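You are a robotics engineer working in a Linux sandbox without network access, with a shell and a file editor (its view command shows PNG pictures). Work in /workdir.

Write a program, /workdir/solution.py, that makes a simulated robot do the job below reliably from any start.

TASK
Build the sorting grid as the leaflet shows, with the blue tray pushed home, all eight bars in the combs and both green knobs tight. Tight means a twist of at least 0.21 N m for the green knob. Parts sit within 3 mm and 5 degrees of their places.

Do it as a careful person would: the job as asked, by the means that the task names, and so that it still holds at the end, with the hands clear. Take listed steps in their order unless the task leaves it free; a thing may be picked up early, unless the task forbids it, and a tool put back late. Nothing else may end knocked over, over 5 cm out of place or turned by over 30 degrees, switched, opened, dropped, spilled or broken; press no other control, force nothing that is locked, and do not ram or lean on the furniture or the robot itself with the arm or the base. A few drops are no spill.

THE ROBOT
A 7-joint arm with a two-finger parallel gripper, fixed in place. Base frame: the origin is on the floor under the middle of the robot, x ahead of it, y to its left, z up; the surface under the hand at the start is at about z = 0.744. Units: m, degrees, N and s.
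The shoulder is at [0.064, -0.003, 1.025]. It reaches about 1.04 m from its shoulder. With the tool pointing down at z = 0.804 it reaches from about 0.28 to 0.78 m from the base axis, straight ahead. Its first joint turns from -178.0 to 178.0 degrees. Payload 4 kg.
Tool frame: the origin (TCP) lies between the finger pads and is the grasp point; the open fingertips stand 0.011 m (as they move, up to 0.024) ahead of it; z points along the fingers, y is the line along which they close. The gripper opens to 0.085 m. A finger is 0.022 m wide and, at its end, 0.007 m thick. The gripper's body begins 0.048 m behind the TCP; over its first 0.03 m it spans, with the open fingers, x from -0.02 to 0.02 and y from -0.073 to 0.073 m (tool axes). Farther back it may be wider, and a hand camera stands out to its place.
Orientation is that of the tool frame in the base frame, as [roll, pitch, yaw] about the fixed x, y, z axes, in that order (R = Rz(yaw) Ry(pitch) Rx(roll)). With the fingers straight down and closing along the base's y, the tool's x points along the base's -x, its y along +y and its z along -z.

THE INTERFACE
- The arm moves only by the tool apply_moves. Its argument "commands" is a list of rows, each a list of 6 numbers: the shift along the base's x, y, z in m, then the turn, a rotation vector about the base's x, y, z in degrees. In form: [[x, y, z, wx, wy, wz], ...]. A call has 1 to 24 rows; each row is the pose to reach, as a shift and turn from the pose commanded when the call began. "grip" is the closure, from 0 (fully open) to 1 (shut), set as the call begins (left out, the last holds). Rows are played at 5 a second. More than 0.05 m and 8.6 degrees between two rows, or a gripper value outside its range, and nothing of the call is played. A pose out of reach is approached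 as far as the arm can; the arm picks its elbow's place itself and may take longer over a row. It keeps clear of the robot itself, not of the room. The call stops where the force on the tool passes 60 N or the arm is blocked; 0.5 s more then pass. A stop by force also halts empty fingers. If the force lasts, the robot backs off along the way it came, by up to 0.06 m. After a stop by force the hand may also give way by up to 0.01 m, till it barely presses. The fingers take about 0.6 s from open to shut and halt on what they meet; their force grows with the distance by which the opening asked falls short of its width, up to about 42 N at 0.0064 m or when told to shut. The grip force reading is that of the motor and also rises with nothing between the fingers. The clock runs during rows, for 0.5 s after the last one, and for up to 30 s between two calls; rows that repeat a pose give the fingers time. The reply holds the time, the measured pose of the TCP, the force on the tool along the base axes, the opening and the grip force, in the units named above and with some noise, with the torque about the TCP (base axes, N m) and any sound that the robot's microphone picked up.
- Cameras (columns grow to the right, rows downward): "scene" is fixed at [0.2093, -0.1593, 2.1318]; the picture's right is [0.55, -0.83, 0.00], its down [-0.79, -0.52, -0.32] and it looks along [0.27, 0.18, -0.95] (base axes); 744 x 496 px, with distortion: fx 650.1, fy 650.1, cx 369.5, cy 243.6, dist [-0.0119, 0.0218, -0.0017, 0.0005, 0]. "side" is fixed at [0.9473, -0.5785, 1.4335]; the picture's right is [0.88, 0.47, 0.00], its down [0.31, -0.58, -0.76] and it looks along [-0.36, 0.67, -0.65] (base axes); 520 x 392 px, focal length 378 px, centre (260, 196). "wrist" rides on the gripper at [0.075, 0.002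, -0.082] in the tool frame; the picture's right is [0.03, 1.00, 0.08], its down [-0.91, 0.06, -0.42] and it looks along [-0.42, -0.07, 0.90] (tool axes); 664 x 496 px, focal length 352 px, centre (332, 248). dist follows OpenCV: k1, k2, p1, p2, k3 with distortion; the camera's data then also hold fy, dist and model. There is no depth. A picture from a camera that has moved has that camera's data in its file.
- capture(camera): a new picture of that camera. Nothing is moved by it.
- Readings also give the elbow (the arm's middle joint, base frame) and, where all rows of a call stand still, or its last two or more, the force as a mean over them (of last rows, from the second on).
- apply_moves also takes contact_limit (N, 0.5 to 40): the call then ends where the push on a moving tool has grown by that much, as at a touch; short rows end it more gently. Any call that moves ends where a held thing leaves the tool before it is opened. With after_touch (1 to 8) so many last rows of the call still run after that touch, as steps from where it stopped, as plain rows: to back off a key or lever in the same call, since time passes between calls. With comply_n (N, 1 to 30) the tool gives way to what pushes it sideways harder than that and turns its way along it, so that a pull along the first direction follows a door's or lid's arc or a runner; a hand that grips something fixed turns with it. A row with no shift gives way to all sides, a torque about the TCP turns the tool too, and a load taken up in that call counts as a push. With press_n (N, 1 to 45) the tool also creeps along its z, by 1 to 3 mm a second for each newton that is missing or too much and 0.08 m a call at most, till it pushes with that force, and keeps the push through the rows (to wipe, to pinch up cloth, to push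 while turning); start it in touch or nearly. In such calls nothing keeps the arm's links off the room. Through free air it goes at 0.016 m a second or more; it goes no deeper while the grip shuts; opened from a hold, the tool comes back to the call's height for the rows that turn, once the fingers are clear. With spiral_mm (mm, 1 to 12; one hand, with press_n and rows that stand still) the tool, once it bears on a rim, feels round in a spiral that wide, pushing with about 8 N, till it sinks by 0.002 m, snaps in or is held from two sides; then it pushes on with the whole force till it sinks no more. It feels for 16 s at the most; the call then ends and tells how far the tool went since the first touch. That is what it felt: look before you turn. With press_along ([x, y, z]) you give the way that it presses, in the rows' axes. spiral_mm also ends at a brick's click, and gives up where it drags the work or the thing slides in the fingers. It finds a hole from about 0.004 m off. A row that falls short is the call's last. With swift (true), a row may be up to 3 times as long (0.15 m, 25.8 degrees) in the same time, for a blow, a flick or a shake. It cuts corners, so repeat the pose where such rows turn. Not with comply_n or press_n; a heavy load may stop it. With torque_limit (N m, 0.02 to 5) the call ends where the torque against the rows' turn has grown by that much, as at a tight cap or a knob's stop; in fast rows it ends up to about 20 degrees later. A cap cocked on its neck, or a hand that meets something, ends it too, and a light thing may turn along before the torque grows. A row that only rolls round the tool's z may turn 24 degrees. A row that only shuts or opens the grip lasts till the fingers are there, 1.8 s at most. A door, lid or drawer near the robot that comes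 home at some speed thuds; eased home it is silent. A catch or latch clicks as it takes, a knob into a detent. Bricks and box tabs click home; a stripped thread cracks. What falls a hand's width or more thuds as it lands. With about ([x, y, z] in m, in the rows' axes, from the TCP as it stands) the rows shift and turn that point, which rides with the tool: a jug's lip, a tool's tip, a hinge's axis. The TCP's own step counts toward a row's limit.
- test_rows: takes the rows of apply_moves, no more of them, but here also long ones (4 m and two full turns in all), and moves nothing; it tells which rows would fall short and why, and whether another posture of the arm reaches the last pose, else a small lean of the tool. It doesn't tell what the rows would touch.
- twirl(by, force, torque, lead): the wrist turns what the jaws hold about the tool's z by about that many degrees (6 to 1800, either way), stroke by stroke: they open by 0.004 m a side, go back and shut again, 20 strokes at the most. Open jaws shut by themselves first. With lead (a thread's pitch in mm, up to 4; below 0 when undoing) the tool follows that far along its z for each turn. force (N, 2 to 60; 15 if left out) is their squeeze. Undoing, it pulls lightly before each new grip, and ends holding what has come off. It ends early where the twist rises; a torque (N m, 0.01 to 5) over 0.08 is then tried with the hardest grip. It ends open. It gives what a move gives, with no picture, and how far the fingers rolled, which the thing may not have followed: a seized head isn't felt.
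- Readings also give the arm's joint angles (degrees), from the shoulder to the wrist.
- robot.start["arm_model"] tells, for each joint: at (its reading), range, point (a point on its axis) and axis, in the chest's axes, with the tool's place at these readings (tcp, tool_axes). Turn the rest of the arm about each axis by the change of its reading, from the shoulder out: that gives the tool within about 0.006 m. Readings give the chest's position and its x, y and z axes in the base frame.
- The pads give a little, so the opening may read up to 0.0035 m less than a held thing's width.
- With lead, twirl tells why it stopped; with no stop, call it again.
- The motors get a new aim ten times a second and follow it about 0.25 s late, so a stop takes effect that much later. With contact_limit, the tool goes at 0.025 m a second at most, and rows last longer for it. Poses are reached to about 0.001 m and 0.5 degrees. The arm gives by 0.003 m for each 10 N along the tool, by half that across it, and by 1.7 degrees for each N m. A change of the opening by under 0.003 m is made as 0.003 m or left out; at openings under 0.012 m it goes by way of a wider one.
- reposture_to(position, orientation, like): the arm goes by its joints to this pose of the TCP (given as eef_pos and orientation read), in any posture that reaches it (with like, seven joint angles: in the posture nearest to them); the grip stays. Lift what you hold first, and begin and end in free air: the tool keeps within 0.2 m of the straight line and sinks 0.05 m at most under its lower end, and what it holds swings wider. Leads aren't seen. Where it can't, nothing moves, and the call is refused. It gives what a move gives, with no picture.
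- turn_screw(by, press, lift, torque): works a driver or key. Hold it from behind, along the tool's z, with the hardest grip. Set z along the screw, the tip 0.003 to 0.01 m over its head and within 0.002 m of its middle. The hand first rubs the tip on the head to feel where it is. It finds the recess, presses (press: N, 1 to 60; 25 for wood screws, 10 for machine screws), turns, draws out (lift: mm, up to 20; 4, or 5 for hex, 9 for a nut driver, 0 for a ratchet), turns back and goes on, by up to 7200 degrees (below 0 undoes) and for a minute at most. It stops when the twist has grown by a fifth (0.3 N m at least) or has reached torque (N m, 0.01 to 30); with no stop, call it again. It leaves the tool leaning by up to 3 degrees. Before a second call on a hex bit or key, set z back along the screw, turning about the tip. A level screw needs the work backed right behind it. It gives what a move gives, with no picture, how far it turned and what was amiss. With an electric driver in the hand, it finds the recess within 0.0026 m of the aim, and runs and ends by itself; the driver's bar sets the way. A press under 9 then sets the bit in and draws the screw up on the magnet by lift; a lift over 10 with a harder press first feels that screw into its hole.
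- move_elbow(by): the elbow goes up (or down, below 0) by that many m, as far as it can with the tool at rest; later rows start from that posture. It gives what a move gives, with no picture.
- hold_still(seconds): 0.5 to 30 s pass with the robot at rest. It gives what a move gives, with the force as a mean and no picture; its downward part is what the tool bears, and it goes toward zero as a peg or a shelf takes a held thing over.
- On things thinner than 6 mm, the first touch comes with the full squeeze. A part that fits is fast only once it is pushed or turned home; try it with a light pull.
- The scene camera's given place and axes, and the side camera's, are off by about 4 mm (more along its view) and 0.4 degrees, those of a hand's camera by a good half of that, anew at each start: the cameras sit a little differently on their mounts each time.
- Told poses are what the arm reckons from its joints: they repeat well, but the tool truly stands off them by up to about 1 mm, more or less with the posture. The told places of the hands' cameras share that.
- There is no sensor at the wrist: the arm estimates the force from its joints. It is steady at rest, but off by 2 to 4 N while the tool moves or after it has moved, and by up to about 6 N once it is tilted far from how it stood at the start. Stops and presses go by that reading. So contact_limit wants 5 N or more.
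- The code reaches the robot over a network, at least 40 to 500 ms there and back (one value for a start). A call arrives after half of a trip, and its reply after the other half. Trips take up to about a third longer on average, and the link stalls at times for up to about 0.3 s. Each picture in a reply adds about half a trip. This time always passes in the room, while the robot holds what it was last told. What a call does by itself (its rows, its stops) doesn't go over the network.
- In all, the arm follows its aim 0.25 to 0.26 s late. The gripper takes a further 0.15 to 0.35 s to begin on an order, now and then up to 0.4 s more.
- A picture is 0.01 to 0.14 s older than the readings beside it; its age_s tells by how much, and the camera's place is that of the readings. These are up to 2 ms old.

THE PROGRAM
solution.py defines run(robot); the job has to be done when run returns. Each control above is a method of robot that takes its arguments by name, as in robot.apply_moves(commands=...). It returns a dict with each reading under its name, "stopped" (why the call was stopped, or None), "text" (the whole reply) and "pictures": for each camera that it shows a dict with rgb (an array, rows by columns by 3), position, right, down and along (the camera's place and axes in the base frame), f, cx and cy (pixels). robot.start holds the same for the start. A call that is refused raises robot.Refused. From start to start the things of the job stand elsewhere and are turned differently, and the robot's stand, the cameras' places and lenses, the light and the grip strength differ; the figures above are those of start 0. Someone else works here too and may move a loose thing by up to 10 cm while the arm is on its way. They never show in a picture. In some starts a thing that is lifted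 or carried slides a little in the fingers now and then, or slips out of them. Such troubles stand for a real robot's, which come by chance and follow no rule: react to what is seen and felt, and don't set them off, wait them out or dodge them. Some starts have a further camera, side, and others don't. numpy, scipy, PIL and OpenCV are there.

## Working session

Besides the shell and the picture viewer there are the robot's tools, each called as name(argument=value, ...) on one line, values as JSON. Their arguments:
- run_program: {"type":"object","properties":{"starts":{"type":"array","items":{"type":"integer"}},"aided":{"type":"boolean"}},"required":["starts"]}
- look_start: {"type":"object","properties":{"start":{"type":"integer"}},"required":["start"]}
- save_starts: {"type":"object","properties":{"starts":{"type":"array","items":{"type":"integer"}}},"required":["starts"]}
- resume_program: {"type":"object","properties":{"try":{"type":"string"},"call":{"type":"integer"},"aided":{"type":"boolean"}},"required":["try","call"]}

Start 0 reads:
clock: 0.0
eef_pos: [0.307, 0.3424, 1.0669]
orientation: [-180.0, 0.0, -180.0]
ft_force: [0.0, 0.0, 0.0]
moment: [0.0, 0.0, 0.0]
grip_width: 0.0851
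grasp_force: 0.1
joint angles: [54.4, 15.5, 0.6, 84.4, -0.2, 80.1, 126.1]
elbow: [0.1299, 0.0878, 1.4299]
chest position: [0.0, -0.0001, 1.0247]
chest axes: [[1.0, -0.0003, 0.0], [0.0003, 1.0, 0.0], [0.0, 0.0, 1.0]]
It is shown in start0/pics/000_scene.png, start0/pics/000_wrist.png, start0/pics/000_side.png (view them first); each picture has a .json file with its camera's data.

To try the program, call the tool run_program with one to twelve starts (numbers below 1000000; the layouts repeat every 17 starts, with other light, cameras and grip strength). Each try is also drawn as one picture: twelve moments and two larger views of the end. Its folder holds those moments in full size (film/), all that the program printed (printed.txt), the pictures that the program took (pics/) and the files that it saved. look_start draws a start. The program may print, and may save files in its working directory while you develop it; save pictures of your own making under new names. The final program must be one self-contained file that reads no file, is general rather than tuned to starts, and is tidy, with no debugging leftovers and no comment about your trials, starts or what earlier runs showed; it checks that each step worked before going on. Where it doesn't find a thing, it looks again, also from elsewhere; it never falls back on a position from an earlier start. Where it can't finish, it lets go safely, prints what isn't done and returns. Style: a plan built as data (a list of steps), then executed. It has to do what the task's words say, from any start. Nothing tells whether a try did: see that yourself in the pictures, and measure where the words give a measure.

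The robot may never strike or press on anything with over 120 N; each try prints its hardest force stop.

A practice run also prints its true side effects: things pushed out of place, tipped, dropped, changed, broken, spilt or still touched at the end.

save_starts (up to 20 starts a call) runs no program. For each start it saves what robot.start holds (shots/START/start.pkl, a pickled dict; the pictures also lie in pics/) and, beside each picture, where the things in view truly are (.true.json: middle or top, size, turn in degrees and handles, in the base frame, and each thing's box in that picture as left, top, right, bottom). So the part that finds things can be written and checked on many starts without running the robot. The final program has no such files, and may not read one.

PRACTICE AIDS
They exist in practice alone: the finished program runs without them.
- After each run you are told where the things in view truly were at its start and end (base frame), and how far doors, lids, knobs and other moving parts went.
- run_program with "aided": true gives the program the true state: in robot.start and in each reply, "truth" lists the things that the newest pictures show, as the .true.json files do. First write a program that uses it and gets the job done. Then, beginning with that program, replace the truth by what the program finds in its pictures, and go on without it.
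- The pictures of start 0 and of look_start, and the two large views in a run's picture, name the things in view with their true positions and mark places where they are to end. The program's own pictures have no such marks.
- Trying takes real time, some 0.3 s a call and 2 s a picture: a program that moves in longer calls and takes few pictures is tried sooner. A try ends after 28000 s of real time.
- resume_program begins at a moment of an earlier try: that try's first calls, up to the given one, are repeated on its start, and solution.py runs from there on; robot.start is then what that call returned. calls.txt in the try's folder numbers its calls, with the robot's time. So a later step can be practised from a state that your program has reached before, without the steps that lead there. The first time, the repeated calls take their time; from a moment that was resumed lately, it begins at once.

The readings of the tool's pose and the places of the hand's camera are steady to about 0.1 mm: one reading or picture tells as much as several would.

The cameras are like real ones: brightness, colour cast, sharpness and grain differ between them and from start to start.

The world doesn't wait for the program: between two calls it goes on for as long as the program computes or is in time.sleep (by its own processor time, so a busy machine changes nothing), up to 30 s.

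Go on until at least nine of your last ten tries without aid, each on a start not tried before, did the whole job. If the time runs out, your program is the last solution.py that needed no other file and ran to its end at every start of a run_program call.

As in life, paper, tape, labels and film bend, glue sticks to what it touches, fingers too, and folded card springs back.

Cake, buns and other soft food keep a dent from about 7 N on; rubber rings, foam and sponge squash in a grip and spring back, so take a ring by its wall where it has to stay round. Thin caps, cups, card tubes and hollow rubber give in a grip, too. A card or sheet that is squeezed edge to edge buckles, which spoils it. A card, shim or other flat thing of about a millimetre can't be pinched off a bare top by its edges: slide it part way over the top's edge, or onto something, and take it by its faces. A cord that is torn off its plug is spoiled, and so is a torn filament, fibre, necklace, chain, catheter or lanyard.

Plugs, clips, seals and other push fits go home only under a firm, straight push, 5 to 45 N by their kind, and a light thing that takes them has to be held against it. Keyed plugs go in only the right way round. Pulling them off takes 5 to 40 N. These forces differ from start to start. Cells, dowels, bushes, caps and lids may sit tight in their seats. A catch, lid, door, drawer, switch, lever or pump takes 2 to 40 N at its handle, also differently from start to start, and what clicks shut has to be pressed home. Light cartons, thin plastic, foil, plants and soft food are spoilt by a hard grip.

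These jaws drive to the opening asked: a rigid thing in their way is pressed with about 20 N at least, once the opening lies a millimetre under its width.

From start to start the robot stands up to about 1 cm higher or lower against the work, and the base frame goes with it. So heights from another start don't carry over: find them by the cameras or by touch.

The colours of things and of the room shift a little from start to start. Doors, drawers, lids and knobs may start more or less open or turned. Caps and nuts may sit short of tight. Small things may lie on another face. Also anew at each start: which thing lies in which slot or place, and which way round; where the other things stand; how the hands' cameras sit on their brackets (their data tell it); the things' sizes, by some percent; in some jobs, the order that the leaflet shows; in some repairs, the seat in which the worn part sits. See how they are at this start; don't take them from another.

```bash
cd /workdir; ls -laR . | head -50; cat start0/pics/*.json; nproc; free -g
```

```text
.:
total 16
drwxr-xr-x  4 agent agent 4096 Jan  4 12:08 .
drwxr-xr-x 22 root  root  4096 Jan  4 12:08 ..
drwxr-xr-x  2 agent agent 4096 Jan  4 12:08 pics
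drwxr-xr-x  3 agent agent 4096 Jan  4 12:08 start0

./pics:
total 8
drwxr-xr-x 2 agent agent 4096 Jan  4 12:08 .
drwxr-xr-x 4 agent agent 4096 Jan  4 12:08 ..

./start0:
total 12
drwxr-xr-x 3 agent agent 4096 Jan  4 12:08 .
drwxr-xr-x 4 agent agent 4096 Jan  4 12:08 ..
drwxr-xr-x 2 agent agent 4096 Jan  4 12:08 pics

./start0/pics:
total 1400
drwxr-xr-x 2 agent agent   4096 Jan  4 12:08 .
drwxr-xr-x 3 agent agent   4096 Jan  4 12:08 ..
-rw-r--r-- 1 agent agent    278 Jan  1  1970 000_scene.json
-rw-r--r-- 1 agent agent 571591 Jan  1  1970 000_scene.png
-rw-r--r-- 1 agent agent    197 Jan  1  1970 000_side.json
-rw-r--r-- 1 agent agent 334662 Jan  1  1970 000_side.png
-rw-r--r-- 1 agent agent    199 Jan  1  1970 000_wrist.json
-rw-r--r-- 1 agent agent 502633 Jan  1  1970 000_wrist.png
{"position": [0.2093, -0.1593, 2.1318], "right": [0.5531, -0.8331, 0.0], "down": [-0.7879, -0.5231, -0.3249], "along": [0.2706, 0.1797, -0.9458], "f": 650.1, "cx": 369.5, "cy": 243.6, "fy": 650.1, "dist": [-0.0119, 0.0218, -0.0017, 0.0005, 0], "model": "radial", "age_s": 0.026}{"position": [0.9473, -0.5785, 1.4335], "right": [0.8802, 0.4746, 0.0], "down": [0.3101, -0.5751, -0.757], "along": [-0.3593, 0.6664, -0.6534], "f": 377.5, "cx": 260.0, "cy": 196.0, "age_s": 0.022}{"position": [0.2313, 0.3446, 1.1472], "right": [-0.0274, 0.9961, -0.0846], "down": [0.9047, 0.0607, 0.4217], "along": [0.4252, -0.065, -0.9028], "f": 352.2, "cx": 332.0, "cy": 248.0, "age_s": 0.038}2
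               total        used        free      shared  buff/cache   available
Mem:               3           0           3           0           0           3
Swap:              0           0           0
```

View /workdir/start0/pics/000_scene.png

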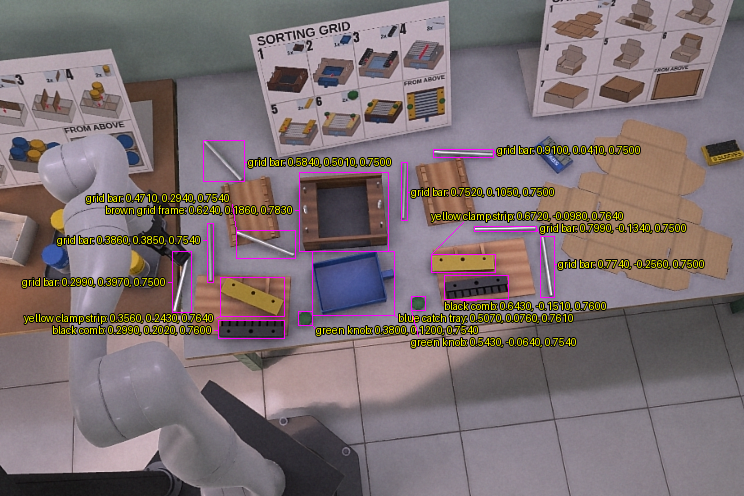

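View /workdir/start0/pics/000_wrist.png

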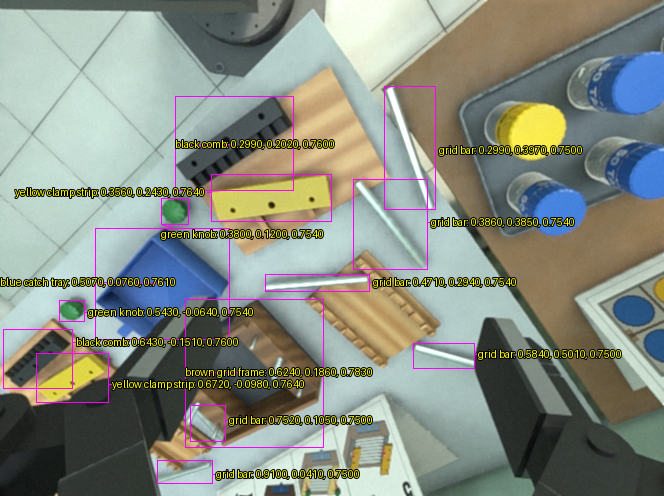

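View /workdir/start0/pics/000_side.png

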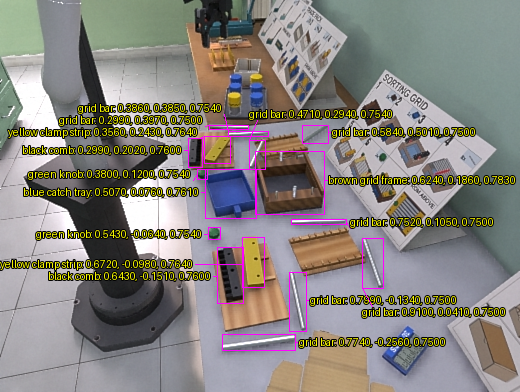

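save_starts(starts=[0,1,2,3,4,5,6,7,8,9,10,11,12,13,14,15,16,17,18,19])

```text
shots/0: start.pkl, pics/000_scene.true.json, pics/000_wrist.true.json, pics/000_side.true.json
shots/1: start.pkl, pics/000_scene.true.json, pics/000_wrist.true.json, pics/000_side.true.json
shots/2: start.pkl, pics/000_scene.true.json, pics/000_wrist.true.json, pics/000_side.true.json
shots/3: start.pkl, pics/000_scene.true.json, pics/000_wrist.true.json, pics/000_side.true.json
shots/4: start.pkl, pics/000_scene.true.json, pics/000_wrist.true.json, pics/000_side.true.json
shots/5: start.pkl, pics/000_scene.true.json, pics/000_wrist.true.json, pics/000_side.true.json
shots/6: start.pkl, pics/000_scene.true.json, pics/000_wrist.true.json, pics/000_side.true.json
shots/7: start.pkl, pics/000_scene.true.json, pics/000_wrist.true.json, pics/000_side.true.json
shots/8: start.pkl, pics/000_scene.true.json, pics/000_wrist.true.json, pics/000_side.true.json
shots/9: start.pkl, pics/000_scene.true.json, pics/000_wrist.true.json, pics/000_side.true.json
shots/10: start.pkl, pics/000_scene.true.json, pics/000_wrist.true.json, pics/000_side.true.json
shots/11: start.pkl, pics/000_scene.true.json, pics/000_wrist.true.json, pics/000_side.true.json
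shots/12: start.pkl, pics/000_scene.true.json, pics/000_wrist.true.json, pics/000_side.true.json
shots/13: start.pkl, pics/000_scene.true.json, pics/000_wrist.true.json, pics/000_side.true.json
shots/14: start.pkl, pics/000_scene.true.json, pics/000_wrist.true.json, pics/000_side.true.json
shots/15: start.pkl, pics/000_scene.true.json, pics/000_wrist.true.json, pics/000_side.true.json
shots/16: start.pkl, pics/000_scene.true.json, pics/000_wrist.true.json, pics/000_side.true.json
shots/17: start.pkl, pics/000_scene.true.json, pics/000_wrist.true.json, pics/000_side.true.json
shots/18: start.pkl, pics/000_scene.true.json, pics/000_wrist.true.json, pics/000_side.true.json
shots/19: start.pkl, pics/000_scene.true.json, pics/000_wrist.true.json, pics/000_side.true.json
```

```bash
cd /workdir; ls -R shots | head -30; ls pics | head; cat shots/0/pics/*scene.true.json
```

```text
shots:
0
1
10
11
12
13
14
15
16
17
18
19
2
3
4
5
6
7
8
9

shots/0:
pics
start.pkl

shots/0/pics:
000_scene.json
000_scene.png
000_scene.true.json
{"time_s": 0.0, "things": [{"name": "brown grid frame", "centre": [0.624, 0.186, 0.783], "size": [0.184, 0.154, 0.078], "yaw": -52.0, "tilt": 0, "foot_top_z": [0.744, 0.823], "box": [299, 172, 388, 251]}, {"name": "blue catch tray", "centre": [0.507, 0.076, 0.761], "size": [0.111, 0.171, 0.034], "yaw": 45.0, "tilt": 0, "foot_top_z": [0.744, 0.778], "box": [312, 251, 394, 315]}, {"name": "black comb", "centre": [0.299, 0.202, 0.76], "size": [0.035, 0.136, 0.017], "yaw": -147.0, "tilt": 0, "foot_top_z": [0.752, 0.769], "box": [218, 320, 284, 338]}, {"name": "yellow clamp strip", "centre": [0.356, 0.243, 0.764], "size": [0.035, 0.136, 0.009], "yaw": 11.0, "tilt": 0, "foot_top_z": [0.759, 0.769], "box": [220, 277, 284, 316]}, {"name": "grid bar", "centre": [0.471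, 0.294, 0.754], "size": [0.138, 0.011, 0.011], "yaw": 102.0, "tilt": 129, "foot_top_z": [0.742, 0.767], "box": [236, 230, 295, 258]}, {"name": "grid bar", "centre": [0.299, 0.397, 0.75], "size": [0.138, 0.011, 0.011], "yaw": 26.0, "tilt": 9, "foot_top_z": [0.743, 0.756], "box": [172, 251, 191, 312]}, {"name": "grid bar", "centre": [0.386, 0.385, 0.754], "size": [0.138, 0.011, 0.011], "yaw": 40.0, "tilt": 10, "foot_top_z": [0.743, 0.765], "box": [207, 223, 213, 282]}, {"name": "grid bar", "centre": [0.584, 0.501, 0.75], "size": [0.138, 0.011, 0.011], "yaw": -104.0, "tilt": 0, "foot_top_z": [0.744, 0.755], "box": [203, 140, 244, 181]}, {"name": "black comb", "centre": [0.643, -0.151, 0.76], "size": [0.035, 0.136, 0.017], "yaw": 41.0, "tilt": 0, "foot_top_z": [0.752, 0.769], "box": [444, 275, 508, 299]}, {"name": "yellow clamp strip", "centre": [0.672, -0.098, 0.764], "size": [0.035, 0.136, 0.009], "yaw": 35.0, "tilt": 0, "foot_top_z": [0.759, 0.769], "box": [431, 254, 495, 272]}, {"name": "grid bar", "centre": [0.752, 0.105, 0.75], "size": [0.138, 0.011, 0.011], "yaw": 30.0, "tilt": 0, "foot_top_z": [0.744, 0.755], "box": [401, 162, 407, 220]}, {"name": "grid bar", "centre": [0.774, -0.256, 0.75], "size": [0.138, 0.011, 0.011], "yaw": -143.0, "tilt": 0, "foot_top_z": [0.744, 0.755], "box": [540, 236, 554, 297]}, {"name": "grid bar", "centre": [0.799, -0.134, 0.75], "size": [0.138, 0.011, 0.011], "yaw": -55.0, "tilt": 0, "foot_top_z": [0.744, 0.755], "box": [474, 226, 536, 231]}, {"name": "grid bar", "centre": [0.91, 0.041, 0.75], "size": [0.138, 0.011, 0.011], "yaw": 121.0, "tilt": 0, "foot_top_z": [0.744, 0.755], "box": [433, 149, 493, 157]}, {"name": "green knob", "centre": [0.38, 0.12, 0.754], "size": [0.029, 0.028, 0.02], "yaw": -79.0, "tilt": 0, "foot_top_z": [0.744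, 0.764], "box": [298, 311, 312, 325]}, {"name": "green knob", "centre": [0.543, -0.064, 0.754], "size": [0.029, 0.028, 0.02], "yaw": -128.0, "tilt": 0, "foot_top_z": [0.744, 0.764], "box": [411, 296, 425, 310]}]}
```

```bash
cd /workdir; python3 -c "
import pickle,numpy as np
s=pickle.load(open('shots/0/start.pkl','rb'))
for k,v in s.items():
    if k=='pictures':
        for c,p in v.items():
            print(c,{a:(b if a!='rgb' else b.shape) for a,b in p.items()})
    else: print(k,v)
import cv2,scipy,sys; print(cv2.__version__,scipy.__version__,np.__version__,sys.version)
"; ls shots/*/pics | head -30; pip list 2>/dev/null; which gcc g++ cc
```

```text
stopped None
text clock: 0.0
eef_pos: [0.307, 0.3424, 1.0669]
orientation: [-180.0, 0.0, -180.0]
ft_force: [0.0, 0.0, 0.0]
moment: [0.0, 0.0, 0.0]
grip_width: 0.0851
grasp_force: 0.1
joint angles: [54.4, 15.5, 0.6, 84.4, -0.2, 80.1, 126.1]
elbow: [0.1299, 0.0878, 1.4299]
chest position: [0.0, -0.0001, 1.0247]
chest axes: [[1.0, -0.0003, 0.0], [0.0003, 1.0, 0.0], [0.0, 0.0, 1.0]]
clock 0.0
eef_pos [0.307, 0.3424, 1.0669]
orientation [-180.0, 0.0, -180.0]
ft_force [0.0, 0.0, 0.0]
moment [0.0, 0.0, 0.0]
grip_width 0.0851
grasp_force 0.1
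joint angles [54.4, 15.5, 0.6, 84.4, -0.2, 80.1, 126.1]
elbow [0.1299, 0.0878, 1.4299]
chest position [0.0, -0.0001, 1.0247]
chest axes [[1.0, -0.0003, 0.0], [0.0003, 1.0, 0.0], [0.0, 0.0, 1.0]]
scene {'position': array([ 0.2093, -0.1593,  2.1318]), 'right': array([ 0.5531, -0.8331,  0.    ]), 'down': array([-0.7879, -0.5231, -0.3249]), 'along': array([ 0.2706,  0.1797, -0.9458]), 'f': 650.1, 'cx': 369.5, 'cy': 243.6, 'fy': 650.1, 'dist': array([-0.0119,  0.0218, -0.0017,  0.0005,  0.    ]), 'model': 'radial', 'age_s': 0.026, 'rgb': (496, 744, 3)}
wrist {'position': array([0.2313, 0.3446, 1.1472]), 'right': array([-0.0274,  0.9961, -0.0846]), 'down': array([0.9047, 0.0607, 0.4217]), 'along': array([ 0.4252, -0.065 , -0.9028]), 'f': 352.2, 'cx': 332.0, 'cy': 248.0, 'age_s': 0.038, 'rgb': (496, 664, 3)}
side {'position': array([ 0.9473, -0.5785,  1.4335]), 'right': array([0.8802, 0.4746, 0.    ]), 'down': array([ 0.3101, -0.5751, -0.757 ]), 'along': array([-0.3593,  0.6664, -0.6534]), 'f': 377.5, 'cx': 260.0, 'cy': 196.0, 'age_s': 0.022, 'rgb': (392, 520, 3)}
arm_model {'at': [54.44, 15.47, 0.56, 84.4, -0.16, 80.11, 126.13], 'range': [[-175.0, 175.0], [-126.0, 126.0], [-175.0, 175.0], [2.0, 145.0], [-175.0, 175.0], [-117.0, 117.0], [-175.0, 175.0]], 'point': [[0.06, 0.0, -0.1284], [0.0644, -0.0031, 0.0], [0.1022, 0.0388, 0.2028], [0.1297, 0.0882, 0.4055], [0.2456, 0.2578, 0.3698], [0.307, 0.3422, 0.3516], [0.3069, 0.3424, 0.1841]], 'axis': [[0.0, 0.0, 1.0], [-0.8135, 0.5816, 0.0], [-0.1551, -0.217, -0.9638], [-0.808, 0.5892, -0.0026], [-0.5809, -0.7958, 0.1714], [-0.8077, 0.5896, 0.0001], [-0.0002, -0.0004, 1.0]], 'slides': [False, False, False, False, False, False, False], 'tcp': [0.3069, 0.3424, 0.0421], 'tool_axes': [[-1.0, 0.0, -0.0002], [0.0, 1.0, 0.0004], [0.0002, 0.0004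, -1.0]]}
4.12.0 1.16.1 2.3.5 3.13.15 (main, Aug  5 2026, 12:25:43) [GCC 15.3.0]
shots/0/pics:
000_scene.json
000_scene.png
000_scene.true.json
000_side.json
000_side.png
000_side.true.json
000_wrist.json
000_wrist.png
000_wrist.true.json

shots/1/pics:
000_scene.json
000_scene.png
000_scene.true.json
000_side.json
000_side.png
000_side.true.json
000_wrist.json
000_wrist.png
000_wrist.true.json

shots/10/pics:
000_scene.json
000_scene.png
000_scene.true.json
000_side.json
000_side.png
000_side.true.json
000_wrist.jsonwhich: no gcc in (/usr/local/sbin:/usr/local/bin:/usr/sbin:/usr/bin:/sbin:/bin)
which: no g++ in (/usr/local/sbin:/usr/local/bin:/usr/sbin:/usr/bin:/sbin:/bin)
which: no cc in (/usr/local/sbin:/usr/local/bin:/usr/sbin:/usr/bin:/sbin:/bin)
```

```bash
cd /workdir; mkdir -p v; python3 -c "
import pickle,numpy as np,cv2
ims=[]
for i in range(20):
    s=pickle.load(open(f'shots/{i}/start.pkl','rb'))
    print(i,{c:(p['rgb'].shape,round(p['f'])) for c,p in s['pictures'].items()}, s['eef_pos'],s['orientation'],s['pictures']['scene']['position'])
    ims.append(cv2.resize(s['pictures']['scene']['rgb'][:,:,::-1],(744,496)))
for k in range(3):
    a=ims[6*k:6*k+6]
    cv2.imwrite(f'v/sc{k}.png',np.vstack([np.hstack(a[2*j:2*j+2]) for j in range(3)]))
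s=pickle.load(open(f'shots/0/start.pkl','rb'))
im=s['pictures']['scene']['rgb'][:,:,::-1]
cv2.imwrite('v/a.png',cv2.resize(im[0:350,160:580],None,fx=4,fy=4,interpolation=cv2.INTER_CUBIC))
"
```

```text
0 {'scene': ((496, 744, 3), 650), 'wrist': ((496, 664, 3), 352), 'side': ((392, 520, 3), 378)} [0.307, 0.3424, 1.0669] [-180.0, 0.0, -180.0] [ 0.2093 -0.1593  2.1318]
1 {'scene': ((496, 744, 3), 460), 'wrist': ((496, 664, 3), 375), 'side': ((392, 520, 3), 538)} [0.4279, 0.0815, 1.0572] [-180.0, 0.0, 179.9] [0.4563 0.0409 1.8333]
2 {'scene': ((496, 744, 3), 532), 'wrist': ((496, 664, 3), 380), 'side': ((392, 520, 3), 538)} [0.4346, -0.3256, 1.0662] [180.0, 0.0, -179.9] [ 0.4473 -0.1111  1.8402]
3 {'scene': ((496, 744, 3), 539), 'wrist': ((496, 664, 3), 397), 'side': ((392, 520, 3), 427)} [0.4648, 0.2823, 1.0579] [-180.0, 0.0, 180.0] [ 0.435  -0.1395  1.7714]
4 {'scene': ((496, 744, 3), 640), 'wrist': ((496, 664, 3), 417), 'side': ((392, 520, 3), 424)} [0.4969, -0.2206, 1.037] [-179.9, 0.1, -179.9] [ 0.5185 -0.1213  1.8325]
5 {'scene': ((496, 744, 3), 463), 'wrist': ((496, 664, 3), 412), 'side': ((392, 520, 3), 388)} [0.3962, -0.2337, 1.1119] [180.0, 0.0, -179.9] [ 0.61   -0.3947  1.8004]
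6 {'scene': ((496, 744, 3), 536), 'wrist': ((496, 664, 3), 340), 'side': ((392, 520, 3), 444)} [0.1331, -0.4399, 1.0459] [-180.0, 0.0, -180.0] [ 0.1979 -0.5509  1.7746]
7 {'scene': ((496, 744, 3), 477), 'wrist': ((496, 664, 3), 379), 'side': ((392, 520, 3), 441)} [0.1323, 0.3522, 1.0963] [180.0, 0.0, 180.0] [0.5201 0.2395 1.8659]
8 {'scene': ((496, 744, 3), 644), 'wrist': ((496, 664, 3), 397), 'side': ((392, 520, 3), 538)} [0.2471, 0.3875, 1.0597] [-180.0, 0.0, 180.0] [0.2485 0.663  2.1869]
9 {'scene': ((496, 744, 3), 527), 'wrist': ((496, 664, 3), 372), 'side': ((392, 520, 3), 479)} [0.4595, 0.0206, 1.027] [-179.9, 0.2, 180.0] [0.4745 0.0049 1.8394]
10 {'scene': ((496, 744, 3), 630), 'wrist': ((496, 664, 3), 362), 'side': ((392, 520, 3), 538)} [0.4564, -0.0555, 1.1012] [-180.0, 0.0, -179.9] [ 0.4273 -0.0696  1.8461]
11 {'scene': ((496, 744, 3), 583), 'wrist': ((496, 664, 3), 353), 'side': ((392, 520, 3), 538)} [0.4359, 0.1469, 1.0572] [-180.0, 0.0, -180.0] [0.1085 0.1569 1.7932]
12 {'scene': ((496, 744, 3), 533), 'wrist': ((496, 664, 3), 384), 'side': ((392, 520, 3), 538)} [0.3115, 0.3614, 1.0248] [-180.0, 0.0, 179.9] [0.5939 0.1378 1.8505]
13 {'scene': ((496, 744, 3), 583), 'wrist': ((496, 664, 3), 405), 'side': ((392, 520, 3), 538)} [0.5313, 0.135, 1.0058] [180.0, 0.0, -180.0] [ 0.2393 -0.3677  1.784 ]
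14 {'scene': ((496, 744, 3), 519), 'wrist': ((496, 664, 3), 393), 'side': ((392, 520, 3), 522)} [0.3463, -0.2892, 1.0407] [180.0, 0.0, 180.0] [0.2406 0.1156 1.82  ]
15 {'scene': ((496, 744, 3), 456), 'wrist': ((496, 664, 3), 360), 'side': ((392, 520, 3), 532)} [0.5397, -0.0649, 1.0266] [180.0, 0.0, 180.0] [0.4612 0.4282 1.8414]
16 {'scene': ((496, 744, 3), 657), 'wrist': ((496, 664, 3), 405), 'side': ((392, 520, 3), 418)} [0.4552, -0.297, 1.0842] [-180.0, 0.1, -180.0] [ 0.6728 -0.3582  2.1401]
17 {'scene': ((496, 744, 3), 499), 'wrist': ((496, 664, 3), 420), 'side': ((392, 520, 3), 538)} [0.4493, 0.1, 1.1073] [179.9, 0.1, -179.9] [0.6868 0.2699 1.8409]
18 {'scene': ((496, 744, 3), 477), 'wrist': ((496, 664, 3), 403), 'side': ((392, 520, 3), 538)} [0.3107, 0.288, 1.0473] [180.0, 0.0, -180.0] [0.6166 0.2787 1.846 ]
19 {'scene': ((496, 744, 3), 527), 'wrist': ((496, 664, 3), 344), 'side': ((392, 520, 3), 397)} [0.4217, 0.0771, 1.1009] [179.9, 0.0, -179.9] [ 0.1625 -0.396   1.7901]
```

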